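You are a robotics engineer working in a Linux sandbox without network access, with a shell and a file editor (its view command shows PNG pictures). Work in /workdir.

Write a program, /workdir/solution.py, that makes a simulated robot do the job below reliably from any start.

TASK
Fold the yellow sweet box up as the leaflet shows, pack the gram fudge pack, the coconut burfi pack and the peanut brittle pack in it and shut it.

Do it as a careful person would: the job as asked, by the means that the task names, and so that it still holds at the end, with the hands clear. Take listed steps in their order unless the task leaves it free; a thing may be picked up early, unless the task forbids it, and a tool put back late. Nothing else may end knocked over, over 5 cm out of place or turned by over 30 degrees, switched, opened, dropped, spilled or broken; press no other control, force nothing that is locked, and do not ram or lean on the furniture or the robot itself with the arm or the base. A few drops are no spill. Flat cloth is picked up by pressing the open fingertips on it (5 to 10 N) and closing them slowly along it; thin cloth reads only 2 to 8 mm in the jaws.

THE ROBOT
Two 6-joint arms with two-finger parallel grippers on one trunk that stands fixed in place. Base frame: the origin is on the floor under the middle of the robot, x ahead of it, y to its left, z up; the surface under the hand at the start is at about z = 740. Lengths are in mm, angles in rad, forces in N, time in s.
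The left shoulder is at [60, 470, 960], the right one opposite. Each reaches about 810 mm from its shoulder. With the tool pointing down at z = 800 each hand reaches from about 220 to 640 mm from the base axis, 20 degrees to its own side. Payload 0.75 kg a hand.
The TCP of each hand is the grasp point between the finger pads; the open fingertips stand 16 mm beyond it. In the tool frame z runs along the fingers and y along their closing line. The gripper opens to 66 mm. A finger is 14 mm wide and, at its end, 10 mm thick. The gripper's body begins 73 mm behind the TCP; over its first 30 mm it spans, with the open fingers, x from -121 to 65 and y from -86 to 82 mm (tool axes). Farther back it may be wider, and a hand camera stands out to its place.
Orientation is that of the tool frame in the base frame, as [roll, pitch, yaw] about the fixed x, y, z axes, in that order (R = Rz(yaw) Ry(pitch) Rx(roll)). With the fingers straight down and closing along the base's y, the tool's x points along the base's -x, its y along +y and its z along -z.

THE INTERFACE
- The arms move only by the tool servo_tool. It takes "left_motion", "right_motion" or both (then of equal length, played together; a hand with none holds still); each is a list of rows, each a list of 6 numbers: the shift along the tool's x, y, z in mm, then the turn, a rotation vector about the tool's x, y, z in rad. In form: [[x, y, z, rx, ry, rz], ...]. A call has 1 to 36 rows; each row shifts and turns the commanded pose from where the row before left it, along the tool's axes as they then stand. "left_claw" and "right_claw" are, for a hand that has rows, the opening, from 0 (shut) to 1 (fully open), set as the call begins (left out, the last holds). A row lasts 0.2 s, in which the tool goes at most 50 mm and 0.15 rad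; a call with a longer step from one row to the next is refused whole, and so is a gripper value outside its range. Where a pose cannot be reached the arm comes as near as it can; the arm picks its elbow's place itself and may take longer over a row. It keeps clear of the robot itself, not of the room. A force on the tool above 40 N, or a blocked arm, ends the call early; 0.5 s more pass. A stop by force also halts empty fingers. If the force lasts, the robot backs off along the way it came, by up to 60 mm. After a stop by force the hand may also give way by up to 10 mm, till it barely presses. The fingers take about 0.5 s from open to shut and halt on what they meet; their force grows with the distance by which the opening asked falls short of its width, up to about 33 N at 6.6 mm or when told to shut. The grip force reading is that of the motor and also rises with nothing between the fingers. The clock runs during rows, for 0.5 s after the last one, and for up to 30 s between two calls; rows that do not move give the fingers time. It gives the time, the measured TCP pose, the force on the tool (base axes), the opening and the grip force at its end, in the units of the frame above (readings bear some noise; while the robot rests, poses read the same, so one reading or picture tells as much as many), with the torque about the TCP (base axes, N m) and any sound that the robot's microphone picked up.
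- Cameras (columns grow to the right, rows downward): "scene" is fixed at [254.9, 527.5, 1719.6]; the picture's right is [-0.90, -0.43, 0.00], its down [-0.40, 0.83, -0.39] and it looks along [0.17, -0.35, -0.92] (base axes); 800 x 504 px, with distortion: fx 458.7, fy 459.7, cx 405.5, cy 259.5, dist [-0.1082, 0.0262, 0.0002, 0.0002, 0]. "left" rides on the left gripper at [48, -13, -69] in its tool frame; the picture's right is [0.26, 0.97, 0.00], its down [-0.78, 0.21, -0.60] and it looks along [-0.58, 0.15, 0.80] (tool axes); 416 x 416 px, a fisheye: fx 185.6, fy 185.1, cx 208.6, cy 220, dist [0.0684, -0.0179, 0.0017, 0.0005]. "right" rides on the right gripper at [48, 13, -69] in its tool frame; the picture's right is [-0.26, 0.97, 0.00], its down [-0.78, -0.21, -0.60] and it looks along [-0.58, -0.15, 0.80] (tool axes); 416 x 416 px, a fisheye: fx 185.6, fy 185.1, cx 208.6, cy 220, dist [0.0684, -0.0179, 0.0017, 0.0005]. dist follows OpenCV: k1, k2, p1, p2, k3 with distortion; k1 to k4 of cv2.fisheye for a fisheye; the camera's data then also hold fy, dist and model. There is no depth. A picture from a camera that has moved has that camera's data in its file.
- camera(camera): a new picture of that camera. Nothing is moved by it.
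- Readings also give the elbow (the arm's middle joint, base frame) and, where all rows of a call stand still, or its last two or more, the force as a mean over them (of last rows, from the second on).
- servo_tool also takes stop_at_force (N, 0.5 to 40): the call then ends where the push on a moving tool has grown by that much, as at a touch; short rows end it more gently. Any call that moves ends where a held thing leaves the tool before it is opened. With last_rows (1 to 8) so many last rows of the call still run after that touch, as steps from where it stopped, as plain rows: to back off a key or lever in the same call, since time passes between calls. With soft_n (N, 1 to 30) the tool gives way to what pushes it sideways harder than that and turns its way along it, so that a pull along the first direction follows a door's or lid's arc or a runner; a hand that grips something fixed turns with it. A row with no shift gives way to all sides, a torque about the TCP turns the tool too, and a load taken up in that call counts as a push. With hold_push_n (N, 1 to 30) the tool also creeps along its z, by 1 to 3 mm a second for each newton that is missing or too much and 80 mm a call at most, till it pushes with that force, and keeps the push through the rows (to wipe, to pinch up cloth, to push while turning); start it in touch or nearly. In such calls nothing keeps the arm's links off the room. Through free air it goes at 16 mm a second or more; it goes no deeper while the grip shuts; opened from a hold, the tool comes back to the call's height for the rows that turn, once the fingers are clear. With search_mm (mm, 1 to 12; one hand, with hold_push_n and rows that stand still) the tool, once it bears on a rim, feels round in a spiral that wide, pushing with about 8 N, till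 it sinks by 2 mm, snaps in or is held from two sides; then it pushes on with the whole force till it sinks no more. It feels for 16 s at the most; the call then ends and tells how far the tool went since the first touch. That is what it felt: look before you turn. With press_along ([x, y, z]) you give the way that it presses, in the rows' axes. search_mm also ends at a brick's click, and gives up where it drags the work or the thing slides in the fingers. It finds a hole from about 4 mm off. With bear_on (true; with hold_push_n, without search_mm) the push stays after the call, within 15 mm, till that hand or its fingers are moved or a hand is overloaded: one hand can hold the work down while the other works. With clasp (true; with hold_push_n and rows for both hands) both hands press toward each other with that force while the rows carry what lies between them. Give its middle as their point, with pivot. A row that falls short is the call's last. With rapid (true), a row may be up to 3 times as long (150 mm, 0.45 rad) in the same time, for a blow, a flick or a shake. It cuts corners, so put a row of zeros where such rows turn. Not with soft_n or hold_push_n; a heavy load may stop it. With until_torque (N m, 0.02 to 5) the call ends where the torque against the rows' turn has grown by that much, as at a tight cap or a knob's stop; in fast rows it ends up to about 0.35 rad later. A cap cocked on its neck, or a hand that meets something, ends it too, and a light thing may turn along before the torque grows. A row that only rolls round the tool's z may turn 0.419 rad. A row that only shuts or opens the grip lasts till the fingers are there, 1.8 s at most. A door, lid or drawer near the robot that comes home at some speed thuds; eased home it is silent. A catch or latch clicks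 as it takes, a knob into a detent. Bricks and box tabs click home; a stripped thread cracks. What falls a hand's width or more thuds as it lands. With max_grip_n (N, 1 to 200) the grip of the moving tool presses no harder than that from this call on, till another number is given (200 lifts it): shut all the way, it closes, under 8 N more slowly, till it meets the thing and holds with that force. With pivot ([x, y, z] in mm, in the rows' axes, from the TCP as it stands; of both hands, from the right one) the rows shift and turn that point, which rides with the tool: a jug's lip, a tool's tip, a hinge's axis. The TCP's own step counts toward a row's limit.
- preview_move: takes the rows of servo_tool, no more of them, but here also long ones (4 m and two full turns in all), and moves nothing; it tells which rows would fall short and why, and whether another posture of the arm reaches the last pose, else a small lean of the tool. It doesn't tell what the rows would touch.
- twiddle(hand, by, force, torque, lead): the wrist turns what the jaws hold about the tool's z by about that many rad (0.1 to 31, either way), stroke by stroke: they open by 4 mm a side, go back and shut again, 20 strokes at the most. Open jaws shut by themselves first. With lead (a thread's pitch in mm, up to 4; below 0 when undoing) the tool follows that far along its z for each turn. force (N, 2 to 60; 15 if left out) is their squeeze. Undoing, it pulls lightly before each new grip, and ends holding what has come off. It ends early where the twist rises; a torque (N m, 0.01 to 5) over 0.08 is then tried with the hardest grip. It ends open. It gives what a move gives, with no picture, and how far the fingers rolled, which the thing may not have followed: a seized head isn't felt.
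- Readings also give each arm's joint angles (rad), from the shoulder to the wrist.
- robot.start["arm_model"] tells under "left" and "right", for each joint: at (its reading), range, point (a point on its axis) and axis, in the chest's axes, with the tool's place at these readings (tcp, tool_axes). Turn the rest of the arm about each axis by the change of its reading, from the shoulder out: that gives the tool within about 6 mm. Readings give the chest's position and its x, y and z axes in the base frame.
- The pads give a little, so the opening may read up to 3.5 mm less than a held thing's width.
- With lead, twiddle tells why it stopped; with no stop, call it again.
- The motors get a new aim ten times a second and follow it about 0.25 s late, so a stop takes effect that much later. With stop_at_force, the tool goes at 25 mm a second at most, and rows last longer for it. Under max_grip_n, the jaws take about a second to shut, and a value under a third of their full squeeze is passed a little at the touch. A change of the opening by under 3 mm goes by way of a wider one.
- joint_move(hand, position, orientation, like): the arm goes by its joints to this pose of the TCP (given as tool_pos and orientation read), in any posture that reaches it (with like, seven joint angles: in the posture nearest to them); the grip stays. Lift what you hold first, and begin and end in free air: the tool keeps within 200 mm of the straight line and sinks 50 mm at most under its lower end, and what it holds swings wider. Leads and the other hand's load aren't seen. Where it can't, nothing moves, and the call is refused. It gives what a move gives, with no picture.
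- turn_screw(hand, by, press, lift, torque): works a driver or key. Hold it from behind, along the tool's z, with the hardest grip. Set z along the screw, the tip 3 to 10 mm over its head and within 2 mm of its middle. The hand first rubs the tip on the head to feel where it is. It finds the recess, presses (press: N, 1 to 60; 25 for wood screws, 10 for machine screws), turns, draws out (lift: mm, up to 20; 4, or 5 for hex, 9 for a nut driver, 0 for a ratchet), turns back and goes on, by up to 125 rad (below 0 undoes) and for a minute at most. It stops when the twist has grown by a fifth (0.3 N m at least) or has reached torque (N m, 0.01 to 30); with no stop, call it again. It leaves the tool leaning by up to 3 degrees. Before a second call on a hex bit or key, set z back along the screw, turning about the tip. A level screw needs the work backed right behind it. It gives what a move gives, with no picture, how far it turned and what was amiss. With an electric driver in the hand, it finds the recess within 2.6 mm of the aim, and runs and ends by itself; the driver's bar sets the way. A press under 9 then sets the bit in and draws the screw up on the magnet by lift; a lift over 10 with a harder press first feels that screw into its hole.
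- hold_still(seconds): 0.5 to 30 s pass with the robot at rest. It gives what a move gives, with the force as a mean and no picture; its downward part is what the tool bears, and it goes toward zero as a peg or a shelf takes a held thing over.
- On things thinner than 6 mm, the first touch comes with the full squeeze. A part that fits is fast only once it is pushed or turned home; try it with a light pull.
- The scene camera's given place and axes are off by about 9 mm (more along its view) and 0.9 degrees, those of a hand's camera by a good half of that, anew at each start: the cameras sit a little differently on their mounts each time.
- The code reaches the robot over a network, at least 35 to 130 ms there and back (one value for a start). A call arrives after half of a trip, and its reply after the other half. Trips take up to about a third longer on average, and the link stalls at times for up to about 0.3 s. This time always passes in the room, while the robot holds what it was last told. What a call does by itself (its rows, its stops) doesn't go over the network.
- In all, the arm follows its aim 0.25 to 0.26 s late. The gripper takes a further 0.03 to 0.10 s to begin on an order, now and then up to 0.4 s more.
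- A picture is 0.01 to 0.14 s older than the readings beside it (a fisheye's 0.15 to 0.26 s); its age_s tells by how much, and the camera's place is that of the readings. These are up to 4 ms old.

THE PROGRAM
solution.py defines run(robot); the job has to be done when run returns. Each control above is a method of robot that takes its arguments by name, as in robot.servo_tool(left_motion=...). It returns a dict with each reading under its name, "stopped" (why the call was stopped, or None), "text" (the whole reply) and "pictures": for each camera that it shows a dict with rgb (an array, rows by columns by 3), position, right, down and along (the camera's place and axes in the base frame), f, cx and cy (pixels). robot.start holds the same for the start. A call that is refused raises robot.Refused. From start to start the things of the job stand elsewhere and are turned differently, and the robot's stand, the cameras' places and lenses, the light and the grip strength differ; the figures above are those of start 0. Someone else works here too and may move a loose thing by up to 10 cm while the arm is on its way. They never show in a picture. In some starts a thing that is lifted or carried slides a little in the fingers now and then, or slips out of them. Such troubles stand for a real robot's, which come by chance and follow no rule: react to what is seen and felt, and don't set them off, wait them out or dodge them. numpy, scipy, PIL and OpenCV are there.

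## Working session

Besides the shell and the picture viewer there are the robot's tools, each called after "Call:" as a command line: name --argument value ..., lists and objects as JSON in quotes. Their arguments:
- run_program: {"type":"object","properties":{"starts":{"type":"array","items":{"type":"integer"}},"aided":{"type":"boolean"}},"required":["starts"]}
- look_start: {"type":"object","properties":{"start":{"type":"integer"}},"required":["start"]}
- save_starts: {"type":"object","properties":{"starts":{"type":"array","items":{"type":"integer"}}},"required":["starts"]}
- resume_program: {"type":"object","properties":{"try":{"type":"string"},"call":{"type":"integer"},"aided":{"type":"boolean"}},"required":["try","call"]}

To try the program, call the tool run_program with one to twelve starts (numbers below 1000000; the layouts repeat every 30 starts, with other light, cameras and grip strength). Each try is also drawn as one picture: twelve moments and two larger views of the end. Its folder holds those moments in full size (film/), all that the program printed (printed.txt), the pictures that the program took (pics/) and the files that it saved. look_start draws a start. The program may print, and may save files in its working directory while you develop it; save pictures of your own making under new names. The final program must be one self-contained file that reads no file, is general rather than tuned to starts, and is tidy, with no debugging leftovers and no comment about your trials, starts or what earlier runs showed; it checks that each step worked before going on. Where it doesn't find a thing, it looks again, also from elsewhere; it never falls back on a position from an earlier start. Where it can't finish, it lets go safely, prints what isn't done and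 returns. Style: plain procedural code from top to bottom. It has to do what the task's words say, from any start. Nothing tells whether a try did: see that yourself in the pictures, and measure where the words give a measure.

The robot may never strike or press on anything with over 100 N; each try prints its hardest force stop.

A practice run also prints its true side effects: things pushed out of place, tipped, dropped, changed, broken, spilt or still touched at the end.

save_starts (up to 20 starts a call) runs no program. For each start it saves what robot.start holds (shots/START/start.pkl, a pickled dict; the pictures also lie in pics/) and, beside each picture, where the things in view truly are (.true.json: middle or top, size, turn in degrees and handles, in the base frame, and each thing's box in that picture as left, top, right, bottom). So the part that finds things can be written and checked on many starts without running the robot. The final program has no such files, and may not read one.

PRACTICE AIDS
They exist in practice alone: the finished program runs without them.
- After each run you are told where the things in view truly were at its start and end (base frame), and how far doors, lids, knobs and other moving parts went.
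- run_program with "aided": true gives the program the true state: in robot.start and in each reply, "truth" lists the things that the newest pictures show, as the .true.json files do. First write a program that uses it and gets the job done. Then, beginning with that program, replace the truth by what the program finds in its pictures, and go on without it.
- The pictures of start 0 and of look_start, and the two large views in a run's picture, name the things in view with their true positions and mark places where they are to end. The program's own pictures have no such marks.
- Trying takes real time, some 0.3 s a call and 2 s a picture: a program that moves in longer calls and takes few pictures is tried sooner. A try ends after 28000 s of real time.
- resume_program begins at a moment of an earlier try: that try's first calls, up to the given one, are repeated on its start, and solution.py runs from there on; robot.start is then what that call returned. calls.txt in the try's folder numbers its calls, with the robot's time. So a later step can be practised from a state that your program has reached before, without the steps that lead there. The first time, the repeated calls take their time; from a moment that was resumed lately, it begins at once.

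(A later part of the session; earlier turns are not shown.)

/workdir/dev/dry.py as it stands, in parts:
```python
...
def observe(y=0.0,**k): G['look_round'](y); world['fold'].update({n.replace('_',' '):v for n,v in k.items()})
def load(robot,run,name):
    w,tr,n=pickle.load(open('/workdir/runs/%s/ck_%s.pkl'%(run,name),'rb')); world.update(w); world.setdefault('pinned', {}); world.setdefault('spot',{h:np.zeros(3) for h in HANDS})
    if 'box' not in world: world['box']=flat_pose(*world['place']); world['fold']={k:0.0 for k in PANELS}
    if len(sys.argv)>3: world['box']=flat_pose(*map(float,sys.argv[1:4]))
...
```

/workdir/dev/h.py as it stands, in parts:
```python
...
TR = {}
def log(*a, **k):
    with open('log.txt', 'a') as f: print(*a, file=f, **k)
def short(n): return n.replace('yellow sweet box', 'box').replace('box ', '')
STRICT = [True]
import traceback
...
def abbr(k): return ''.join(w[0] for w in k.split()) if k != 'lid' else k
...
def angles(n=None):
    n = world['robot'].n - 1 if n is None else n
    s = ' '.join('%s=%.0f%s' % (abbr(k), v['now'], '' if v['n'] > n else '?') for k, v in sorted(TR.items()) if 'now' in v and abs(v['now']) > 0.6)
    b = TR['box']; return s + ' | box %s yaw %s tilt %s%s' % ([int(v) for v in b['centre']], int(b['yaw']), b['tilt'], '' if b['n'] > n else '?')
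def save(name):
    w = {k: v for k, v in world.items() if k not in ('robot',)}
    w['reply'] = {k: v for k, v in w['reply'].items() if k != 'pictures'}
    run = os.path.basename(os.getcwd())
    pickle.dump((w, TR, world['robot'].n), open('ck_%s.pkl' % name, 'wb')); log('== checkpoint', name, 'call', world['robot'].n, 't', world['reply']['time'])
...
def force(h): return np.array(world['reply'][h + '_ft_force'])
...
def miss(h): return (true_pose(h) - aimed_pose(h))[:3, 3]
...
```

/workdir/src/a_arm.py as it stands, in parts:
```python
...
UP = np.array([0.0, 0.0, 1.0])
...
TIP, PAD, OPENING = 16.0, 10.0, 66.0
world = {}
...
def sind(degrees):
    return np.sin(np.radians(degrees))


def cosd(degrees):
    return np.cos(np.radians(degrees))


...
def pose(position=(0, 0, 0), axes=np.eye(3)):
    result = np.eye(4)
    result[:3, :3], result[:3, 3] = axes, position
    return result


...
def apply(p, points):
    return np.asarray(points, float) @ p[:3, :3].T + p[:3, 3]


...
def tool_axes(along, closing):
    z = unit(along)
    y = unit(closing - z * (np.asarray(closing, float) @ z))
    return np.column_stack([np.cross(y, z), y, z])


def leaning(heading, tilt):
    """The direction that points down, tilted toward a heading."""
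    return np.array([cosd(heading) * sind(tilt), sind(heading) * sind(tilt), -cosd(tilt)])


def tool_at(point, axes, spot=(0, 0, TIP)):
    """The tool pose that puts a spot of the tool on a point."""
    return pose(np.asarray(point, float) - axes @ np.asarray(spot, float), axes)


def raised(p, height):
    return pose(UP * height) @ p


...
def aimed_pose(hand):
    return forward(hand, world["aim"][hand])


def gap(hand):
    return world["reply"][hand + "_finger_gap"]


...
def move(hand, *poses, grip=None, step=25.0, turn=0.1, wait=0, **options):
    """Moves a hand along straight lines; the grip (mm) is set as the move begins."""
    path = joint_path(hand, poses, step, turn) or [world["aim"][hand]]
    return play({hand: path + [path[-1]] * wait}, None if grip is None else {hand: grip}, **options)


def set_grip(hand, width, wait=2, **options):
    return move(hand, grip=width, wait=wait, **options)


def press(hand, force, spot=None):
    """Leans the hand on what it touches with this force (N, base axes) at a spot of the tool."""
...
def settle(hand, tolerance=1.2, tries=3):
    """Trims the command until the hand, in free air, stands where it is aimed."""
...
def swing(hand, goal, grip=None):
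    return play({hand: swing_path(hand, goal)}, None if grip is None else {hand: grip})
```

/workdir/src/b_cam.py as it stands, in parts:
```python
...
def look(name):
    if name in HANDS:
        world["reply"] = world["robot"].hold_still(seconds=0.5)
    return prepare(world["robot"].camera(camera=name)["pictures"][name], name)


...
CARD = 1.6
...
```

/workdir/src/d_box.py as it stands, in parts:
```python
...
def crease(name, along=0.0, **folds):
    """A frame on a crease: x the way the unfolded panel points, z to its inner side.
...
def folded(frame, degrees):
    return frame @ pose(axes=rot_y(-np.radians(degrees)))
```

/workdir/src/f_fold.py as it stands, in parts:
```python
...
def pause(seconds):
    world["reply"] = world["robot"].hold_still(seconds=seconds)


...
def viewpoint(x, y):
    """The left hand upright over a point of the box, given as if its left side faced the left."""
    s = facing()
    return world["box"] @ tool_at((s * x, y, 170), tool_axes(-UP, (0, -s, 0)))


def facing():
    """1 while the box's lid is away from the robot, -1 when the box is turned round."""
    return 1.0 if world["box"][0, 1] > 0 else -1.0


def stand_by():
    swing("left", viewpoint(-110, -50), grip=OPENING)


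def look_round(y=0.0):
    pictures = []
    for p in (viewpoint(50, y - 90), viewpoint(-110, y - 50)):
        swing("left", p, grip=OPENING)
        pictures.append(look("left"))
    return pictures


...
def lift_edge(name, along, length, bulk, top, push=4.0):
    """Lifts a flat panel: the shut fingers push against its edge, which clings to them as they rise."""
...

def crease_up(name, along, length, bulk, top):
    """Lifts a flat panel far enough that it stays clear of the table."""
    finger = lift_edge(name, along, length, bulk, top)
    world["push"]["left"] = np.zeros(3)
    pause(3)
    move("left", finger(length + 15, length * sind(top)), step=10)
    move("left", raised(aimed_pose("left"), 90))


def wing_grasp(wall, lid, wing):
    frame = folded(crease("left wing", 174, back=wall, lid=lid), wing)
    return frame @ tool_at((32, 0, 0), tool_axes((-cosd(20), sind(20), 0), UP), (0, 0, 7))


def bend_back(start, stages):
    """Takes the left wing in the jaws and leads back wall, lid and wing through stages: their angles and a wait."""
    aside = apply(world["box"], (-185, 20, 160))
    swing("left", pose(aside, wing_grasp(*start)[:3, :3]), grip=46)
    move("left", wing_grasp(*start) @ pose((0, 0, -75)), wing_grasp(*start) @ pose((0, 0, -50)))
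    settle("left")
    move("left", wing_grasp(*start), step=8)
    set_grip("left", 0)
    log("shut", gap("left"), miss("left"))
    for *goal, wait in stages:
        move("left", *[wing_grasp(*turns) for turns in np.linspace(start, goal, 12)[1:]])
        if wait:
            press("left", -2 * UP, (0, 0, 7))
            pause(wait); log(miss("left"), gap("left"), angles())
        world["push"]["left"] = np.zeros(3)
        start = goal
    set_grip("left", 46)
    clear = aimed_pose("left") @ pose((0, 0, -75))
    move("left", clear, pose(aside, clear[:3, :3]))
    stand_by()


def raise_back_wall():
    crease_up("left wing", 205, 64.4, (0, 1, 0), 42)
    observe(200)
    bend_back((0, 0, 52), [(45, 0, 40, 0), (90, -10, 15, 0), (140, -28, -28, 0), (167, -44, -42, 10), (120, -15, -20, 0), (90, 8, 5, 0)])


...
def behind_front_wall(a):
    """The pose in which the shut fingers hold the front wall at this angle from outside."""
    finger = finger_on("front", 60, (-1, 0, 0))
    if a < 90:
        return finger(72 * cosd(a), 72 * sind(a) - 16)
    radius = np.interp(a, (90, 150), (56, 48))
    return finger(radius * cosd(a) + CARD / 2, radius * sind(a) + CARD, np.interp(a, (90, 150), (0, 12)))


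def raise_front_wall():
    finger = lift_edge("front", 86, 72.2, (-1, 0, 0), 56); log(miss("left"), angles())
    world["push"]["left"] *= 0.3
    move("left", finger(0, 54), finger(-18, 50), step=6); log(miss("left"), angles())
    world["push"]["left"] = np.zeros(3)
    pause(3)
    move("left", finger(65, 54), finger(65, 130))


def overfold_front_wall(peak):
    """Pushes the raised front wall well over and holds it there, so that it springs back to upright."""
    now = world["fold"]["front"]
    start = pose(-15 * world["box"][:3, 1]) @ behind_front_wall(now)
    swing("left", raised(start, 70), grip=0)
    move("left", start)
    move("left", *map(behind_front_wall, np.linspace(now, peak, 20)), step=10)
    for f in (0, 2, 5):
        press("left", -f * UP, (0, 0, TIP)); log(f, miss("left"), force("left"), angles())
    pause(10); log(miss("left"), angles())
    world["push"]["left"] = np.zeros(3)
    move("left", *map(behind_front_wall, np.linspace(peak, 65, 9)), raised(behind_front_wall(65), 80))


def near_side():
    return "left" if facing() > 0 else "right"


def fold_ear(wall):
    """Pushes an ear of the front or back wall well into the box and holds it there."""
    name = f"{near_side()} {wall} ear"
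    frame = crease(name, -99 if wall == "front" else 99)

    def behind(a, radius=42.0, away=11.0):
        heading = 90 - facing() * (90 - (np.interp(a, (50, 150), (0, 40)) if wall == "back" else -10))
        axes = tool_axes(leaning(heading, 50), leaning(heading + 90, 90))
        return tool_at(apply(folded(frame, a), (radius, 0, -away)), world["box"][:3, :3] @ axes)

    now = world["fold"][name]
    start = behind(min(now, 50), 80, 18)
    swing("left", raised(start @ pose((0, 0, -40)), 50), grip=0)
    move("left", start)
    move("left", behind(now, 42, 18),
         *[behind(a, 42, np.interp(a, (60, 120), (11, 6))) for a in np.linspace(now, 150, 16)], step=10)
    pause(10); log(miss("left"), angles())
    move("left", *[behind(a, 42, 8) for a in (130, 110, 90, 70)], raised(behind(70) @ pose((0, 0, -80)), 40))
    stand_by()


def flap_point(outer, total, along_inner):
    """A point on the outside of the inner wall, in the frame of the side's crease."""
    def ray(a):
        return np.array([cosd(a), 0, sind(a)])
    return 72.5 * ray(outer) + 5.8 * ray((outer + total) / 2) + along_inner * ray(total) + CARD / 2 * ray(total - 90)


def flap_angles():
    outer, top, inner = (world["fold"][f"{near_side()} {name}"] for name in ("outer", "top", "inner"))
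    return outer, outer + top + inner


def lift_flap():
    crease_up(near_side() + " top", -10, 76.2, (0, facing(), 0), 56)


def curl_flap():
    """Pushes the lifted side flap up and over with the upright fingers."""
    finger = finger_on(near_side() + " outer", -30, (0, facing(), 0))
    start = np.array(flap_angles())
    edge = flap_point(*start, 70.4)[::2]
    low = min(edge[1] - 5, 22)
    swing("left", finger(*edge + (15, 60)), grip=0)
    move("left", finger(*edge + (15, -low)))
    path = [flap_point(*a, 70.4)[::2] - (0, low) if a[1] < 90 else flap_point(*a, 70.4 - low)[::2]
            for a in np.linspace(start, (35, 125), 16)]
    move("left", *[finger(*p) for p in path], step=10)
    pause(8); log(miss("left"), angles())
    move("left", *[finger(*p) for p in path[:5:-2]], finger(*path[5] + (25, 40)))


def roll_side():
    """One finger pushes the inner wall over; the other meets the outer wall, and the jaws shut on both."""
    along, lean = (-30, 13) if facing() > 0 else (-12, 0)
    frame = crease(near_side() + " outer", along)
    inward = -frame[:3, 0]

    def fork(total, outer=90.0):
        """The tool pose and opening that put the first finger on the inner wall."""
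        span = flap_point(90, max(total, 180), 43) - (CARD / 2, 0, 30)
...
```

```bash
cd /workdir; ./lastlog; ./tr 114 124
```

```text
## /workdir/runs/041_start0
resume diff [-0.2  0.3  0.3] [-0.3  0.5  0.2]
obs1  | box [347, 310, 741] yaw -107 tilt 0
obs2  | box [347, 320, 741] yaw -93 tilt 0
obs3 llw=31 | box [350, 317, 741] yaw -94 tilt 0
shut 1.7 [5.2 0.9 4. ]
[8.1 2.8 9.2] 1.9 bw=79? lbe=-66 lfe=2 llw=-42 low=2 lid=-40 rbe=-70 rfe=1? riw=4 row=-8 rwt=2 | box [352, 316, 745] yaw -94 tilt 2
obs4 bw=91 lbe=-36? lfe=1 llw=-8 rbe=-39 rfe=1 | box [352, 318, 741] yaw -94 tilt 0
obs5 bw=88 lbe=-36 lfe=1? llw=-8 lid=-2 rbe=-39 rfe=1 | box [403, 321, 741] yaw -88 tilt 0
obs6 bw=86 lbe=-36 lfe=1 llw=-8 lid=-2 rbe=-39 rfe=1 | box [434, 322, 741] yaw -85 tilt 0
obs7 bw=86 lbe=-36? lfe=1? llw=-8 lid=-2 rbe=-39 rfe=1 | box [431, 317, 741] yaw -85 tilt 0
== checkpoint back call 189 t 281.2
[14.9  9.2  2.3] bw=86 fw=11 lbe=-36? lfe=1 llw=-8? lid=-2 rbe=-39 rfe=1 | box [453, 317, 741] yaw -89 tilt 0
[3.6 3.5 0.5] bw=86 fw=11 lbe=-36? lfe=1 llw=-8? lid=-2 rbe=-39 rfe=1 | box [453, 317, 741] yaw -89 tilt 0
obs8 bw=86 fw=11 lbe=-36? lfe=1 llw=-8 lid=-2 rbe=-38 rfe=1 | box [453, 317, 741] yaw -89 tilt 0
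0 [ 2.1 -1.7 10.6] [-13.9   7.   22.5] bw=86 fw=148 lbe=-36? lfe=-19 llw=-8? lid=-2 rbe=-38 rfe=-19 | box [457, 316, 741] yaw -90 tilt 0
2 [ 2.9 -1.8  9.4] [-3.1  1.3 20.1] bw=86 fw=150 lbe=-36? lfe=-26 llw=-8? lid=-2 rbe=-38 rfe=-26 | box [457, 316, 741] yaw -90 tilt 0
5 [ 2.9 -1.7  8.9] [-3.   1.6 20.5] bw=86 fw=152 lbe=-36? lfe=-30 llw=-8? lid=-2 rbe=-38 rfe=-30 | box [457, 316, 741] yaw -90 tilt 0
[ 2.8 -1.4  4.1] bw=86 fw=157 lbe=-36? lfe=-55 llw=-8? lid=-2 rbe=-38 rfe=-55 | box [457, 316, 741] yaw -90 tilt 0
obs9 bw=86 fw=93 lbe=-36? lfe=-28 llw=-8 lid=-3 rbe=-38 rfe=-28 | box [457, 316, 741] yaw -90 tilt 0
== checkpoint walls call 221 t 340.2
[ 0.2 -1.1  3.1] bw=87 fw=116 lbe=-36? lfe=4 llw=-8? low=-1 lwt=1 lid=-3? rbe=-38 rfe=-28 | box [481, 312, 742] yaw -96 tilt 0
obs10 bw=87 fw=94 lbe=-36? lfe=4 liw=1? llw=-8 lwt=1? lid=-3 rbe=-38 rfe=-28 | box [481, 312, 741] yaw -96 tilt 0
    swing("left", raised(start @ pose((0, 0, -40)), 50), grip=0)
    ~~~~~^^^^^^^^^^^^^^^^^^^^^^^^^^^^^^^^^^^^^^^^^^^^^^^^^^^^^^^
  File "solution.py", line 320, in swing
    return play({hand: swing_path(hand, goal)}, None if grip is None else {hand: grip})
                       ~~~~~~~~~~^^^^^^^^^^^^
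  File "solution.py", line 312, in swing_path
    raise Trouble(f"the {hand} arm cannot reach where it is needed")
<run_path>.Trouble: the left arm cannot reach where it is needed
114 l raise_back_wall>bend_back>settle 1 tip [-129.2 185.7 52.7] miss [1.7 -2.3 -3.7] F [0.1 2.6 3.3] g 46.0 llw=31 | box [350, 317, 741] yaw -94 tilt 0
115 l raise_back_wall>bend_back>settle 1 tip [-130.5 185.1 53.4] miss [0.3 -2.9 -3.1] F [4.7 -16.7 2.6] g 46.0 llw=31 | box [350, 317, 741] yaw -94 tilt 0
116 l raise_back_wall>bend_back>settle 1 tip [-131.6 188.6 56.9] miss [-0.7 0.6 0.4] F [3.2 -13.8 2.6] g 46.0 llw=31 | box [350, 317, 741] yaw -94 tilt 0
117 l raise_back_wall>bend_back 7 tip [-104.4 175.9 22.3] miss [-2.4 4.9 3.] F [-4.7 17.1 -4.5] g 46.0 llw=31 | box [350, 317, 741] yaw -94 tilt 0
118 l raise_back_wall>bend_back>set_grip 3 tip [-103.2 176.2 23.3] miss [-1.2 5.2 4.] F [-0.2 -5.6 0.7] g 1.7 llw=52 | box [350, 317, 742] yaw -94 tilt 0
119 l raise_back_wall>bend_back 11 tip [-104.8 137.5 91.1] miss [-1.4 5.6 1.8] F [-4.3 10.6 -5.5] g 1.7 bw=36 llw=38 lid=9 rfe=1 riw=1 | box [348, 317, 745] yaw -93 tilt 1
120 l raise_back_wall>bend_back 11 tip [-112.5 75.2 115.] miss [-3.3 8.7 3.5] F [-0.9 5.3 5.1] g 1.7 bw=79 llw=14 lid=2 rfe=1 riw=1 row=-1 | box [347, 317, 742] yaw -93 tilt 0
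121 l raise_back_wall>bend_back 11 tip [-110.5 5.8 94.6] miss [-2.3 5.3 8.3] F [-4.6 -0.3 10.] g 1.7 bw=79? lbe=-1 lfe=1 llw=-28 lid=-25 rfe=1? row=-1 | box [351, 317, 742] yaw -94 tilt 0
122 l raise_back_wall>bend_back 11 tip [-108.9 -5.3 78.6] miss [-4.3 13.1 21.6] F [-10.7 0. 32.5] g 2.0 bw=79? lbe=-21 lfe=2 llw=-40 low=2 lid=-29 rbe=-21 rfe=1? riw=2 row=-6 rwt=2 | box [352, 317, 744] yaw -94 tilt 2
123 l raise_back_wall>bend_back>press 2 tip [-109.5 -7.7 75.1] miss [-3.8 11. 18.3] F [-6.8 -3.1 32.9] g 1.9 bw=79? lbe=-30 lfe=2 llw=-41 low=2 lid=-32 rbe=-30 rfe=1? riw=3 row=-6 rwt=2 | box [352, 316, 744] yaw -94 tilt 2
```

```bash
cd /workdir
python3 - <<'E'
s=open('src/f_fold.py').read()
s=s.replace("(140, -28, -28, 0), (167, -44, -42, 10), (120, -15, -20, 0), (90, 8, 5, 0)","(140, -28, -28, 0), (155, -38, -38, 3),\n                           (161, -41, -41, 3), (167, -44, -42, 8), (120, -15, -20, 0), (90, 8, 5, 0)")
s=s.replace('''        move("left", *[wing_grasp(*turns) for turns in np.linspace(start, goal, 12)[1:]])
        if wait:
            press("left", -2 * UP, (0, 0, 7))
            pause(wait); log(miss("left"), gap("left"), angles())
        world["push"]["left"] = np.zeros(3)
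''','''        count = int(np.abs(np.subtract(goal, start)).max() / 4) + 2
        move("left", *[wing_grasp(*turns) for turns in np.linspace(start, goal, count)[1:]])
        if wait:
            log(miss("left"), force("left")); pause(wait)
''')
a=s.index('def raise_front_wall'); b=s.index('def overfold_front_wall')
s=s[:a]+'''def raise_front_wall():
    crease_up("front", 86, 72.2, (-1, 0, 0), 50, 3.0)


'''+s[b:]
s=s.replace("def crease_up(name, along, length, bulk, top):","def crease_up(name, along, length, bulk, top, push=4.0):").replace("finger = lift_edge(name, along, length, bulk, top)","finger = lift_edge(name, along, length, bulk, top, push); log(miss('left'), angles())")
s=s.replace("72 * sind(a) - 16)","max(3, 72 * sind(a) - 16))")
s=s.replace('''    for f in (0, 2, 5):
        press("left", -f * UP, (0, 0, TIP)); log(f, miss("left"), force("left"), angles())
''','''    press("left", -4 * UP, (0, 0, TIP)); log(miss("left"), force("left"), angles())
''')
s=s.replace('-99 if wall == "front" else 99','-77 if wall == "front" else 77').replace("def behind(a, radius=42.0, away=11.0)","def behind(a, radius=47.0, away=11.0)")
s=s.replace('(np.interp(a, (50, 150), (0, 40)) if wall == "back" else -10))','(np.interp(a, (50, 150), (10, 45)) if wall == "back" else -10))').replace("leaning(heading, 50)","leaning(heading, 44)")
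a=s.index('    start = behind(min(now, 50), 80, 18)'); b=s.index('def flap_point')
s=s[:a]+'''    start = behind(now, 47, 22)
    swing("left", start @ pose((0, 0, -90)), grip=0)
    move("left", start)
    move("left", *[behind(a, 47, np.interp(a, (60, 120), (11, 7))) for a in np.linspace(now, 152, 20)], step=10)
    pause(10); log(miss("left"), angles())
    move("left", *[behind(a, 47, 8) for a in (130, 110, 90, 70)], behind(70) @ pose((0, 0, -110)))


'''+s[b:]
open('src/f_fold.py','w').write(s)
E
cat > dev/e18.py <<'E'
def run(robot):
    load(robot, '041_start0', 'back'); observe()
    raise_front_wall(); observe(front=15); overfold_front_wall(162); observe(front=90, left_front_ear=-28)
    save('walls')
    fold_ear('front'); observe(left_front_ear=88)
    fold_ear('back'); observe(left_back_ear=88)
    save('ears')
    lift_flap(); observe(left_inner=32)
    curl_flap(); observe(left_outer=12, left_inner=50)
    save('curl')
    roll_side(); observe(left_outer=90, left_top=90, left_inner=90)
    save('side')
E
./b dev/e18.py; python3 dev/dry.py;  python3 dev/dry.py 465 312 -92
```

```text
left fold_ear:871:275 room 0.23 {'rail/left wing': 1, 'rail/left front ear': 9}
left fold_ear:873:275 room 0.41 {'rail/left wing': 1}
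left look_round:752>swing:320 room 0.63 {'d405/tuck': 1, 'd405/lid': 3, 'd405/left wing': 1}
left fold_ear:870:275 room 0.42 {'d405/left wing': 0}
left fold_ear:871:275 room 0.25 {'d405/left wing': 0, 'rail/left front ear': 1, 'fish/left front ear': 0, 'd405/lid': 10}
left fold_ear:873:275 room 0.28 {'rail/left front ear': 4}
left look_round:752>swing:320 room 0.70 {'d405/tuck': 3, 'd405/left wing': 1, 'd405/lid': 0}
left curl_flap:902:275 room 0.45 {'d405/left wing': 7}
left curl_flap:904:275 room 0.61 {'d405/left wing': 7}
left roll_side:929:275 room 0.66 {'rail/left inner': 1}
left roll_side:933:275 room 0.57 {'rail/left inner': 2}
left roll_side:933:275 room 0.47 {'rail/left inner': 6}
left roll_side:933:275 room 0.38 {'rail/left inner': 11}
left roll_side:933:275 room 0.22 {'d405/left wing': 11}
left roll_side:933:275 room 0.17 {'d405/left wing': 10}
left roll_side:933:275 room 0.15 {'d405/lid': 10}
left roll_side:933:275 room 0.17 {'d405/lid': 9}
left roll_side:933:275 room 0.20 {'d405/lid': 9}
left roll_side:934>set_grip:279:275 room 0.25 {'d405/lid': 9}
left roll_side:936>set_grip:279:275 room 0.25 {'d405/lid': 9}
dry ok
left fold_ear:871:275 room 0.34 {'rail/left wing': 1, 'rail/left front ear': 9}
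left fold_ear:873:275 room 0.45 {'rail/left wing': 1}
left look_round:752>swing:320 room 0.55 {'d405/tuck': 0, 'd405/left wing': 0, 'd405/lid': 3}
left fold_ear:870:275 room 0.27 {'d405/left wing': 0}
left fold_ear:871:275 room 0.28 {'d405/left wing': 0, 'rail/left front ear': 1, 'fish/left front ear': 0, 'd405/lid': 10}
left fold_ear:873:275 room 0.45 {'rail/left front ear': 4}
left look_round:752>swing:320 room 0.70 {'d405/tuck': 1, 'd405/left wing': 3}
left curl_flap:902:275 room 0.58 {'d405/left wing': 7}
left curl_flap:904:275 room 0.71 {'d405/left wing': 7}
left roll_side:929:275 room 0.72 {'rail/left inner': 1}
left roll_side:933:275 room 0.66 {'rail/left inner': 2}
left roll_side:933:275 room 0.57 {'rail/left inner': 6}
left roll_side:933:275 room 0.49 {'rail/left inner': 11}
left roll_side:933:275 room 0.35 {'d405/left wing': 11}
left roll_side:933:275 room 0.29 {'d405/left wing': 10}
left roll_side:933:275 room 0.26 {'d405/lid': 10}
left roll_side:933:275 room 0.25 {'d405/lid': 9}
left roll_side:933:275 room 0.27 {'d405/lid': 9}
left roll_side:934>set_grip:279:275 room 0.29 {'d405/lid': 9}
left roll_side:936>set_grip:279:275 room 0.29 {'d405/lid': 9}
dry ok
```

```bash
cd /workdir; python3 - <<'E'
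s=open('src/f_fold.py').read()
a=s.index('def fold_ear'); b=s.index('def flap_point')
s=s[:a]+'''def fold_ear(wall):
    """Pushes an ear of the front or back wall well into the box and holds it there.

    The push is low down, where it hardly tips the wall; the back ear leaves less room, under the wing."""
    name = f"{near_side()} {wall} ear"
    along, tilt, headings = {"front": (-77, 44, (-5, 12)), "back": (86, 55, (10, 45))}[wall]
    frame = crease(name, along)

    def behind(a, away):
        heading = 90 - facing() * (90 - np.interp(a, (50, 150), headings))
        axes = tool_axes(leaning(heading, tilt), leaning(heading + 90, 90))
        return tool_at(apply(folded(frame, a), (48, 0, -away)), world["box"][:3, :3] @ axes)

    now = world["fold"][name]
    swing("left", behind(now, 22) @ pose((0, 0, -90)), grip=0)
    move("left", behind(now, 22))
    move("left", *[behind(a, np.interp(a, (60, 120), (11, 7))) for a in np.linspace(now, 152, 20)], step=10)
    pause(10); log(miss("left"), angles())
    move("left", *[behind(a, 8) for a in (130, 110, 90, 70)], behind(70, 8) @ pose((0, 0, -110)))


'''+s[b:]
s=s.replace('''    for p in (viewpoint(50, y - 90), viewpoint(-110, y - 50)):
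        swing("left", p, grip=OPENING)
        pictures.append(look("left"))
    return pictures''','''    for p in (viewpoint(-110, y - 60), viewpoint(50, y - 90)):
        swing("left", p, grip=OPENING)
        pictures.append(look("left"))
    stand_by()
    return pictures''').replace('viewpoint(-110, -50), grip','viewpoint(-110, -60), grip')
open('src/f_fold.py','w').write(s)
E
./b dev/e18.py; python3 dev/dry.py | grep -v roll_side;  python3 dev/dry.py 465 312 -92 | grep -v roll_side
```

```text
left fold_ear:874:275 room 0.22 {'rail/left front ear': 8, 'fish/left front ear': 0}
left fold_ear:876:275 room 0.40 {'rail/left front ear': 12}
left fold_ear:873:275 room 0.36 {'d405/left wing': 1}
left fold_ear:874:275 room 0.04 {'d405/left wing': 6, 'rail/left front ear': 4, 'fish/left front ear': 3}
left fold_ear:876:275 room 0.06 {'rail/left front ear': 2}
left curl_flap:905:275 room 0.45 {'d405/left wing': 7}
left curl_flap:907:275 room 0.61 {'d405/left wing': 7}
dry ok
left fold_ear:874:275 room 0.35 {'rail/left front ear': 8, 'fish/left front ear': 0}
left fold_ear:876:275 room 0.49 {'rail/left front ear': 12}
left fold_ear:873:275 room 0.21 {'d405/left wing': 1}
left fold_ear:874:275 room 0.22 {'d405/left wing': 6, 'rail/left front ear': 4, 'fish/left front ear': 3}
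left fold_ear:876:275 room 0.28 {'rail/left front ear': 2}
left curl_flap:905:275 room 0.58 {'d405/left wing': 7}
left curl_flap:907:275 room 0.71 {'d405/left wing': 7}
dry ok
```

```bash
cd /workdir; python3 - <<'E'
s=open('src/f_fold.py').read()
a=s.index('    along, tilt, headings = '); b=s.index('    now = world["fold"][name]\n    swing("left", behind(now, 22)')
s=s[:a]+'''    first, last = {"front": ((-77, 44, -5), (-81, 42, 12)), "back": ((86, 55, 10), (96, 48, 38))}[wall]

    def behind(a, away):
        along, tilt, heading = (np.interp(a, (45, 140), pair) for pair in zip(first, last))
        heading = 90 - facing() * (90 - heading)
        axes = tool_axes(leaning(heading, tilt), leaning(heading + 90, 90))
        return tool_at(apply(folded(crease(name, along), a), (48, 0, -away)), world["box"][:3, :3] @ axes)

'''+s[b:]
open('src/f_fold.py','w').write(s)
E
./b dev/e18.py; python3 dev/dry.py | grep -v roll_side
```

```text
left fold_ear:874:275 room 0.22 {'rail/left front ear': 8, 'fish/left front ear': 0}
left fold_ear:876:275 room 0.42 {'rail/left front ear': 11}
left fold_ear:873:275 room 0.36 {'d405/left wing': 1}
left fold_ear:874:275 room 0.30 {'d405/left wing': 6, 'rail/front': 10, 'fish/left front ear': 11}
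left curl_flap:905:275 room 0.45 {'d405/left wing': 7}
left curl_flap:907:275 room 0.61 {'d405/left wing': 7}
dry ok
```

Call:
resume_program --try "041_start0" --call 189 --aided true

```text
start 0: the program ran to its end; ended at 551 s after 132 calls; force stops 0; side effects: none; picture: runs/042_start0/film.png
truly, at the start (base frame, mm): yellow sweet box middle [347.0, 310.0, 741.0], turned -107.0 degrees; gram fudge pack middle [419.0, -28.0, 753.0], turned -109.0 degrees; yellow sweet box inside top [351.0, 309.0, 742.0], turned -107.0 degrees; coconut burfi pack middle [489.0, -54.0, 753.0], turned -114.0 degrees; peanut brittle pack middle [559.0, -81.0, 753.0], turned -110.0 degrees; yellow sweet box back wall middle [440.0, 282.0, 741.0], turned to -0.0 degrees (shut 90.0, open 0.0); yellow sweet box front wall middle [254.0, 338.0, 741.0], turned to 0.0 degrees (shut 90.0, open 0.0); yellow sweet box left outer wall middle [385.0, 438.0, 741.0], turned to -0.0 degrees (shut 90.0, open 0.0); yellow sweet box left back ear middle [474.0, 399.0, 741.0], turned to 0.0 degrees (shut 90.0, open 0.0); yellow sweet box left front ear middle [290.0, 454.0, 741.0], turned to -0.0 degrees (shut 90.0, open 0.0); yellow sweet box left wall top middle [397.0, 476.0, 741.0], turned to 0.0 degrees (shut 90.0, open 0.0); yellow sweet box right outer wall middle [309.0, 182.0, 741.0], turned to 0.0 degrees (shut 90.0, open 0.0); yellow sweet box right back ear middle [404.0, 166.0, 741.0], turned to 0.0 degrees (shut 90.0, open 0.0); yellow sweet box right front ear middle [220.0, 221.0, 741.0], turned to -0.0 degrees (shut 90.0, open 0.0); yellow sweet box left inner wall middle [408.0, 512.0, 741.0], turned to 0.0 degrees (shut 90.0, open 0.0); yellow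 sweet box lid middle [532.0, 255.0, 741.0], turned to -0.0 degrees (shut 90.0, open 0.0)
truly, at the end (base frame, mm): yellow sweet box middle [412.0, 312.0, 741.0], turned -79.0 degrees; gram fudge pack middle [419.0, -28.0, 753.0], turned -109.0 degrees; yellow sweet box inside top [416.0, 312.0, 742.0], turned -79.0 degrees; coconut burfi pack middle [489.0, -54.0, 753.0], turned -114.0 degrees; peanut brittle pack middle [559.0, -81.0, 753.0], turned -110.0 degrees; yellow sweet box right inner wall middle [452.0, 104.0, 742.0], turned to 0.4 degrees (shut 90.0, open 0.0); yellow sweet box right wall top middle [445.0, 142.0, 741.0], turned to 0.2 degrees (shut 90.0, open 0.0); yellow sweet box right outer wall middle [438.0, 180.0, 741.0], turned to 0.0 degrees (shut 90.0, open 0.0); yellow sweet box left inner wall middle [391.0, 422.0, 819.0], turned to 74.5 degrees (shut 90.0, open 0.0); yellow sweet box left lid wing middle [457.0, 437.0, 874.0], turned to 0.8 degrees (shut 90.0, open 0.0); yellow sweet box right front ear middle [364.0, 179.0, 775.0], turned to -14.2 degrees (shut 90.0, open 0.0); small steel tray middle [489.0, -54.0, 744.0], turned -111.0 degrees; yellow sweet box right back ear middle [513.0, 212.0, 775.0], turned to -37.2 degrees (shut 90.0, open 0.0); yellow sweet box left front ear middle [356.0, 398.0, 780.0], turned to 88.1 degrees (shut 90.0, open 0.0); yellow sweet box left outer wall middle [390.0, 430.0, 770.0], turned to 50.7 degrees (shut 90.0, open 0.0); yellow sweet box tuck flap middle [484.0, 325.0, 966.0], turned to -1.2 degrees (shut 90.0, open 0.0)
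truly, parts that move: yellow sweet box back wall turns from 90 (shut) to 0 (open) degrees: -0 at the start, -0 to 135.5 on the way, 86.9 at the end; yellow sweet box front wall turns from 90 (shut) to 0 (open) degrees: 0 at the start, 0 to 152.9 on the way, 82 at the end; yellow sweet box left outer wall turns from 90 (shut) to 0 (open) degrees: -0 at the start, -0.1 to 91.4 on the way, 50.7 at the end; yellow sweet box left back ear turns from 90 (shut) to 0 (open) degrees: 0 at the start, -140 to 0.1 on the way, -82.8 at the end; yellow sweet box left front ear turns from 90 (shut) to 0 (open) degrees: -0 at the start, -38.7 to 150.7 on the way, 88.1 at the end; yellow sweet box left wall top turns from 90 (shut) to 0 (open) degrees: 0 at the start, -0.5 to 55.2 on the way, 27.7 at the end; yellow sweet box right outer wall turns from 90 (shut) to 0 (open) degrees: 0 at the start, -9 to 2.7 on the way, 0 at the end; yellow sweet box right back ear turns from 90 (shut) to 0 (open) degrees: 0 at the start, -68.3 to 0.2 on the way, -37.2 at the end
```

```bash
cd /workdir; ./lastlog
```

```text
## /workdir/runs/042_start0
resume diff [ 0.  -0.1 -0.2] [0.  0.1 0. ]
obs1 bw=85 lbe=-36? lfe=1 llw=-8 lid=-1 rbe=-38 rfe=1 | box [434, 316, 741] yaw -85 tilt 0
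[12.1  6.   2.3] bw=85 fw=13 lbe=-36? lfe=1 llw=-8? lid=-1 rbe=-38 rfe=1 | box [453, 316, 741] yaw -89 tilt 0
obs2 bw=85 fw=13 lbe=-36? lfe=1 llw=-8 lid=-1 rbe=-38 rfe=1 | box [453, 316, 741] yaw -89 tilt 0
[ 1.9 -1.4  9.9] [-2.1  0.8 22.4] bw=85 fw=149 lbe=-36? lfe=-21 llw=-8? lid=-1 rbe=-38 rfe=-21 | box [457, 315, 741] yaw -90 tilt 0
[ 2.8 -1.6  7.7] bw=85 fw=153 lbe=-36? lfe=-39 llw=-8? lid=-1 rbe=-38 rfe=-39 | box [457, 315, 741] yaw -90 tilt 0
obs3 bw=85 fw=91 lbe=-36? lfe=-18 llw=-8 lid=-1 rbe=-38 rfe=-18 | box [457, 315, 741] yaw -90 tilt 0
== checkpoint walls call 229 t 347.3
[-0.  -0.6  1.6] bw=85 fw=75 lbe=-34 lfe=151 llw=-8? lid=-1? rbe=-37 rfe=-18 | box [457, 315, 742] yaw -90 tilt 0
obs4 bw=85? fw=75 lbe=-34? lfe=90 llw=-9 lid=-1 rbe=-37 rfe=-18 | box [457, 315, 741] yaw -90 tilt 0
[ 4.6 10.8  2.3] bw=135 fw=75? lbe=-140 lfe=90 llw=4 lid=10 rbe=-37 rfe=-14 riw=1 rwt=-1 | box [427, 314, 741] yaw -83 tilt 0
obs5 bw=135? fw=80 lbe=-83 lfe=90 llw=4 lid=1 rbe=-37 rfe=-14 riw=1 rwt=-1 tf=-1 | box [421, 314, 741] yaw -81 tilt 0
== checkpoint ears call 258 t 434.4
[  6.  -10.5   5. ] bw=135? fw=80? lbe=-83? lfe=90 liw=58 llw=4 lwt=10 lid=1? rbe=-37 rfe=-14 riw=1 rwt=-1 tf=-1? | box [423, 313, 741] yaw -81 tilt 0
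obs6 bw=135? fw=80 lbe=-83? lfe=90 liw=29? llw=4 lid=1 rbe=-37 rfe=-14 riw=1 rwt=-1 tf=-1 | box [423, 314, 741] yaw -81 tilt 0
[-3.1 -0.  -3.9] bw=135? fw=80? lbe=-83 lfe=90 liw=92 llw=4 low=26 lwt=12 lid=1? rbe=-37 rfe=-14 riw=1 row=2 rwt=-1 tf=-1? | box [424, 314, 744] yaw -81 tilt 2
obs7 bw=135? fw=80 lbe=-83? lfe=90 liw=53 llw=4 low=11? lwt=1? lid=1 rbe=-37 rfe=-14 riw=1 rwt=-1 tf=-1 | box [424, 314, 741] yaw -81 tilt 0
== checkpoint curl call 292 t 504.1
[ 1.9  2.3 -2.9] bw=135? fw=80? lbe=-83? lfe=90 liw=86 llw=4 low=36 lwt=8 lid=1? rbe=-37 rfe=-14 riw=1 row=3 tf=-1? | box [424, 313, 750] yaw -81 tilt 4
[ 0.1  0.4 -5.3] bw=135? fw=80 lbe=-83 lfe=95 liw=93 llw=4 low=91 lwt=7 lid=1? rbe=-37? rfe=-14 riw=1 rwt=-1 tf=-1? | box [424, 314, 741] yaw -81 tilt 0
190 [ 0.8 -0.6 -1.9] 61.3 bw=89 fw=80 lbe=-83 lfe=97 liw=98 llw=4 low=91 lwt=8 lid=1? rbe=-37? rfe=-14? riw=1 rwt=-1 tf=-1? | box [424, 314, 742] yaw -81 tilt 0
200 [ 1.7 -0.9 -1.7] 55.7 bw=88 fw=80 lbe=-83 lfe=97 liw=107 llw=2 low=91 lwt=8 lid=1? rbe=-37? rfe=-14? riw=1 rwt=-1 tf=-1? | box [424, 313, 742] yaw -82 tilt 0
  STOP 303 stopped in row 1 (left hand): the held thing left the tool; the commanded pose is now the  roll_side:936>move:275
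210 [0. 0. 0.] 53.2 bw=88? fw=80 lbe=-83 lfe=91 liw=110 llw=2 low=88 lwt=7 lid=1? rbe=-37? rfe=-14 tf=-1? | box [427, 313, 741] yaw -82 tilt 0
220 [-1.8 -6.2  0.7] 43.9 bw=88 fw=80 lbe=-83 lfe=91 liw=123 llw=2? low=90 lwt=8 lid=1? rbe=-37? rfe=-14 tf=-1? | box [423, 308, 742] yaw -81 tilt 0
230 [-0.8 -7.5  0.6] 36.8 bw=88 fw=80 lbe=-83 lfe=90 liw=130 llw=2? low=90 lwt=10 lid=1? rbe=-37? rfe=-14 tf=-1? | box [424, 307, 741] yaw -80 tilt 0
240 [-0.7 -7.2  0.7] 29.3 bw=87 fw=80 lbe=-83 lfe=90 liw=128 llw=2? low=90 lwt=22 lid=1? rbe=-37? rfe=-14 tf=-1? | box [424, 307, 742] yaw -80 tilt 0
  STOP 307 stopped in row 1 (left hand): the held thing left the tool; the commanded pose is now the  roll_side:936>move:275
250 [0. 0. 0.] 23.5 bw=87 fw=80 lbe=-83 lfe=90 liw=126 llw=2? low=90 lwt=34 lid=1? rbe=-37? rfe=-14 tf=-1? | box [425, 307, 742] yaw -80 tilt 0
260 [-1.3 -5.7  0. ] 15.8 bw=87 fw=81 lbe=-83 lfe=90 liw=124 llw=2? low=90 lwt=44 lid=1? rbe=-37? rfe=-14 tf=-1? | box [423, 310, 741] yaw -80 tilt 0
270 [ 0.7 -6.8  0.5] 8.3 bw=87? fw=81 lbe=-83 lfe=90 liw=126 llw=1 low=90 lwt=54 lid=1? rbe=-37? rfe=-14 tf=-1? | box [426, 308, 742] yaw -80 tilt 0
[ 1.  -6.9  0.6] 8.3 bw=87? fw=82 lbe=-83 lfe=90 liw=125 llw=1 low=90 lwt=54 lid=1? rbe=-37? rfe=-14 tf=-1? | box [426, 308, 742] yaw -80 tilt 0
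obs8 bw=87? fw=82 lbe=-83? lfe=88 liw=74 llw=1 low=51 lwt=28 lid=1 rbe=-37 rfe=-14 tf=-1 | box [412, 312, 741] yaw -79 tilt 0
== checkpoint side call 321 t 550.4
```

```bash
cd /workdir; ./tr 243 251 | cut -c1-200; ls runs/042_start0/pics | sed -n 1,80p | tr '\n' ' '; ls runs/042_start0/film
```

```text
243 l observe>look_round>stand_by>swing 6 tip [-110.4 -59.2 169.] miss [-0.5 0.8 -1.] F [1.8 9.6 -0.9] g 66.1 bw=85? fw=75 lbe=-34? lfe=90 llw=-9 lid=-1 rbe=-37 rfe=-18 | box [457, 315, 741] yaw -90 t
245 l fold_ear>swing 36 tip [-191.6 93. 70.9] miss [2.9 -2.1 -2.4] F [4.6 -10.2 3.5] g 0.0 bw=85? fw=75? lbe=-34 lfe=90? llw=-9 lid=-1? rbe=-37 rfe=-18 | box [457, 315, 741] yaw -90 tilt 0
246 l fold_ear 4 tip [-123.2 109.8 22.9] miss [-1.3 1.6 1.3] F [-0.4 -4.8 6.1] g 0.0 bw=85? fw=75? lbe=-64 lfe=90? llw=-9 lid=-1? rbe=-37 rfe=-18 | box [457, 315, 741] yaw -90 tilt 0
247 l fold_ear 21 tip [-57.6 77.2 41.1] miss [-11.1 4. 2.7] F [-13.3 -8. 9.6] g 0.0 bw=136 fw=75? lbe=-140 lfe=90 llw=5 lid=10 rbe=-37 rfe=-14 riw=1 rwt=-1 | box [427, 314, 741] yaw -82 tilt 0
249 l fold_ear 12 tip [-194.8 60.8 95.8] miss [0.8 -1.7 -2.5] F [0.9 -0.7 -5.6] g 0.0 bw=135? fw=75? lbe=-83 lfe=90? llw=4 lid=10? rbe=-37 rfe=-14 riw=1 rwt=-1 | box [421, 314, 741] yaw -81 tilt 0
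250 l observe>look_round>swing 36 tip [-115.6 -7.2 162.6] miss [-2.9 -0.2 -7.4] F [2.8 10.7 0.] g 66.1 bw=135? fw=75? lbe=-83 lfe=90 llw=4 lid=1 rbe=-37 rfe=-14 riw=1 rwt=-1 tf=-1 | box [421, 314, 741
251 l observe>look_round>swing 2 tip [-113.1 -7.3 169.2] miss [0.1 -1. -0.8] F [3.1 9.3 -0.5] g 66.1 bw=135? fw=75? lbe=-83? lfe=90 llw=4 lid=1 rbe=-37 rfe=-14 riw=1 rwt=-1 tf=-1 | box [421, 314, 741]
222_scene.json 222_scene.png 225_left.json 225_left.png 228_left.json 228_left.png 230_scene.json 230_scene.png 244_left.json 244_left.png 247_left.json 247_left.png 249_scene.json 249_scene.png 259_left.json 259_left.png 262_left.json 262_left.png 264_scene.json 264_scene.png 275_left.json 275_left.png 278_left.json 278_left.png 280_scene.json 280_scene.png 290_left.json 290_left.png 293_left.json 293_left.png 295_scene.json 295_scene.png 312_left.json 312_left.png 315_left.json 315_left.png 317_scene.json 317_scene.png 326_left.json 326_left.png 329_left.json 329_left.png 331_scene.json 331_scene.png 356_left.json 356_left.png 359_left.json 359_left.png 361_scene.json 361_scene.png 00_80s.png
01_100s.png
02_127s.png
03_151s.png
04_184s.png
05_226s.png
06_280s.png
07_316s.png
08_374s.png
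09_435s.png
10_504s.png
11_551s.png
```

```bash
cd /workdir
python3 - <<'E'
s=open('src/f_fold.py').read()
s=s.replace('"back": ((86, 55, 10), (96, 48, 38))','"back": ((86, 55, 3), (96, 48, 38))')
s=s.replace("def behind(a, away):","def behind(a, away, radius=48):").replace("(48, 0, -away)), world","(radius, 0, -away)), world")
s=s.replace('''    swing("left", behind(now, 22) @ pose((0, 0, -90)), grip=0)
    move("left", behind(now, 22))
''','''    swing("left", behind(now, 26, 72) @ pose((0, 0, -70)), grip=0)
    move("left", behind(now, 26, 72), behind(now, 24), step=12)
''')
a=s.index('def flap_point'); b=s.index('def flap_angles')
s=s[:a]+'''def flap_point(outer, top, total, along_inner):
    """A point on the outside of the inner wall, in the frame of the side's crease."""
    def ray(a):
        return np.array([cosd(a), 0, sind(a)])
    return 72.5 * ray(outer) + 5.8 * ray(outer + top) + along_inner * ray(total) + CARD / 2 * ray(total - 90)


'''+s[b:]
s=s.replace("return outer, outer + top + inner","return outer, top, outer + top + inner")
s=s.replace("if a[1] < 90 else","if a[2] < 90 else").replace("np.linspace(start, (35, 125), 16)","np.linspace(start, (32, 8, 125), 16)")
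a=s.index('def roll_side')
s=s[:a]+'''def nudge_front_wall():
    start = pose(-15 * world["box"][:3, 1]) @ behind_front_wall(min(world["fold"]["front"], 85))
    swing("left", raised(start, 70), grip=0)
    move("left", start)
    settle("left")
    move("left", behind_front_wall(96), step=4); log(miss("left"), angles())
    move("left", start, raised(start, 90))
    stand_by()


def roll_side():
    """One finger strokes the inner wall over; the other meets the outer wall, and the jaws shut on both."""
    along, lean = (-30, 13) if facing() > 0 else (-12, 0)
    frame = crease(near_side() + " outer", along)
    inward = -frame[:3, 0]

    def fork(outer, top, total, along_inner, tilt):
        """The tool pose that puts the first finger on the inner wall, and the opening that meets the outer wall."""
        closing = np.array([cosd(tilt), 0, -sind(tilt)])
        axes = tool_axes(np.cross((0, 1, 0), closing) * cosd(lean) - (0, sind(lean), 0), closing)
        outside = np.array([sind(total), 0, -cosd(total)])
        touch = flap_point(outer, top, total, along_inner) + outside * max(0, PAD * closing @ outside)
        width = np.interp(total, (150, 195), (OPENING, (CARD / 2 - touch[0]) / cosd(tilt)))
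        return frame @ tool_at(touch, axes, (0, -width / 2, TIP)), width

    outer, top, total = flap_angles()
    over = [fork(*state, 17, 45)[0] for state in np.linspace((outer, top, total), (91, 6, 150), 18)]
    swing("left", pose(-30 * inward + 50 * UP) @ over[0], grip=OPENING)
    move("left", pose(-15 * inward) @ over[0])
    settle("left")
    move("left", *over[:9], step=8); log(miss("left"), angles())
    press("left", 1.0 * inward, (0, 0, TIP))
    move("left", *over[9:], step=8); log(miss("left"), angles())
    for top, total, along_inner, tilt, push in (
            (20, 165, 17, 45, (2, 1)), (35, 180, 19, 45, (2, 2)), (50, 195, 24, 42, (2, 2)), (65, 210, 31, 35, (1.5, 2)),
            (80, 225, 38, 26, (1, 2)), (90, 240, 43, 17, (0.5, 2)), (90, 255, 44, 8, (0, 2)), (90, 270, 45, 0, (0, 2))):
        world["push"]["left"] = push[0] * inward - push[1] * UP
        p, width = fork(90, top, total, along_inner, tilt)
        move("left", p, grip=width, step=5); log(total, miss("left"), gap("left"), angles())
    set_grip("left", 0, max_grip_n=8); log(miss("left"), gap("left"), angles())
    for f in (8, 14, 20):
        press("left", -f * UP); log(f, miss("left"), force("left"), gap("left"), angles())
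    set_grip("left", 0, max_grip_n=200); log(miss("left"), gap("left"), angles())
    press("left", (0, 0, 0))
    set_grip("left", 30)
    move("left", aimed_pose("left") @ pose((0, 0, -90)))
'''
open('src/f_fold.py','w').write(s)
s=open('dev/h.py').read()
s=s.replace("""    s = ' '.join('%s=%.0f%s' % (abbr(k), v['now'], '' if v['n'] > n else '?') for k, v in sorted(TR.items()) if 'now' in v and abs(v['now']) > 0.6)""","""    s = ' '.join('%s=%.0f%s' % (abbr(k), v['now'], '' if v['n'] > n else '?') for k, v in sorted(TR.items()) if 'now' in v and abs(v['now']) > 2.5 and (not FOCUS or abbr(k) in FOCUS))""").replace("STRICT = [True]","STRICT = [True]; FOCUS = []")
open('dev/h.py','w').write(s)
E
cat > dev/e18.py <<'E'
def run(robot):
    load(robot, '042_start0', 'walls'); observe()
    FOCUS[:] = 'bw fw lbe lfe liw lwt low'.split()
    fold_ear('back'); observe(left_back_ear=88)
    fold_ear('front'); observe(left_front_ear=88)
    save('ears')
    lift_flap(); observe(left_inner=32)
    curl_flap(); observe(left_outer=12, left_inner=50)
    nudge_front_wall(); observe()
    save('curl')
    roll_side(); observe(left_outer=90, left_top=90, left_inner=90)
    save('side')
E
./b dev/e18.py; python3 dev/dry.py | grep -v "d405/l"
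```

```text
left fold_ear:872>swing:320 room 0.15 {'rail/tuck': 3, 'finger/left wing': 2}
left fold_ear:876:275 room 0.47 {'fish/left front ear': 10, 'rail/left front ear': 11}
left fold_ear:874:275 room 0.33 {'rail/left front ear': 4, 'fish/left front ear': 7}
left fold_ear:876:275 room 0.51 {'rail/left front ear': 8, 'fish/left front ear': 12}
left roll_side:937>swing:320 room 0.61 {'finger/left inner': 5}
left roll_side:938:275 room 0.49 {'rail/ground': 1}
left roll_side:940:275 room 0.49 {'rail/ground': 1}
left roll_side:942:275 room 0.69 {'rail/left inner': 8}
left roll_side:948:275 room 0.77 {'rail/left inner': 5}
left roll_side:948:275 room 0.76 {'rail/left inner': 5}
left roll_side:948:275 room 0.69 {'rail/left inner': 6}
left roll_side:948:275 room 0.56 {'rail/left inner': 1}
left roll_side:948:275 room 0.41 {'rail/left inner': 6}
dry ok
```

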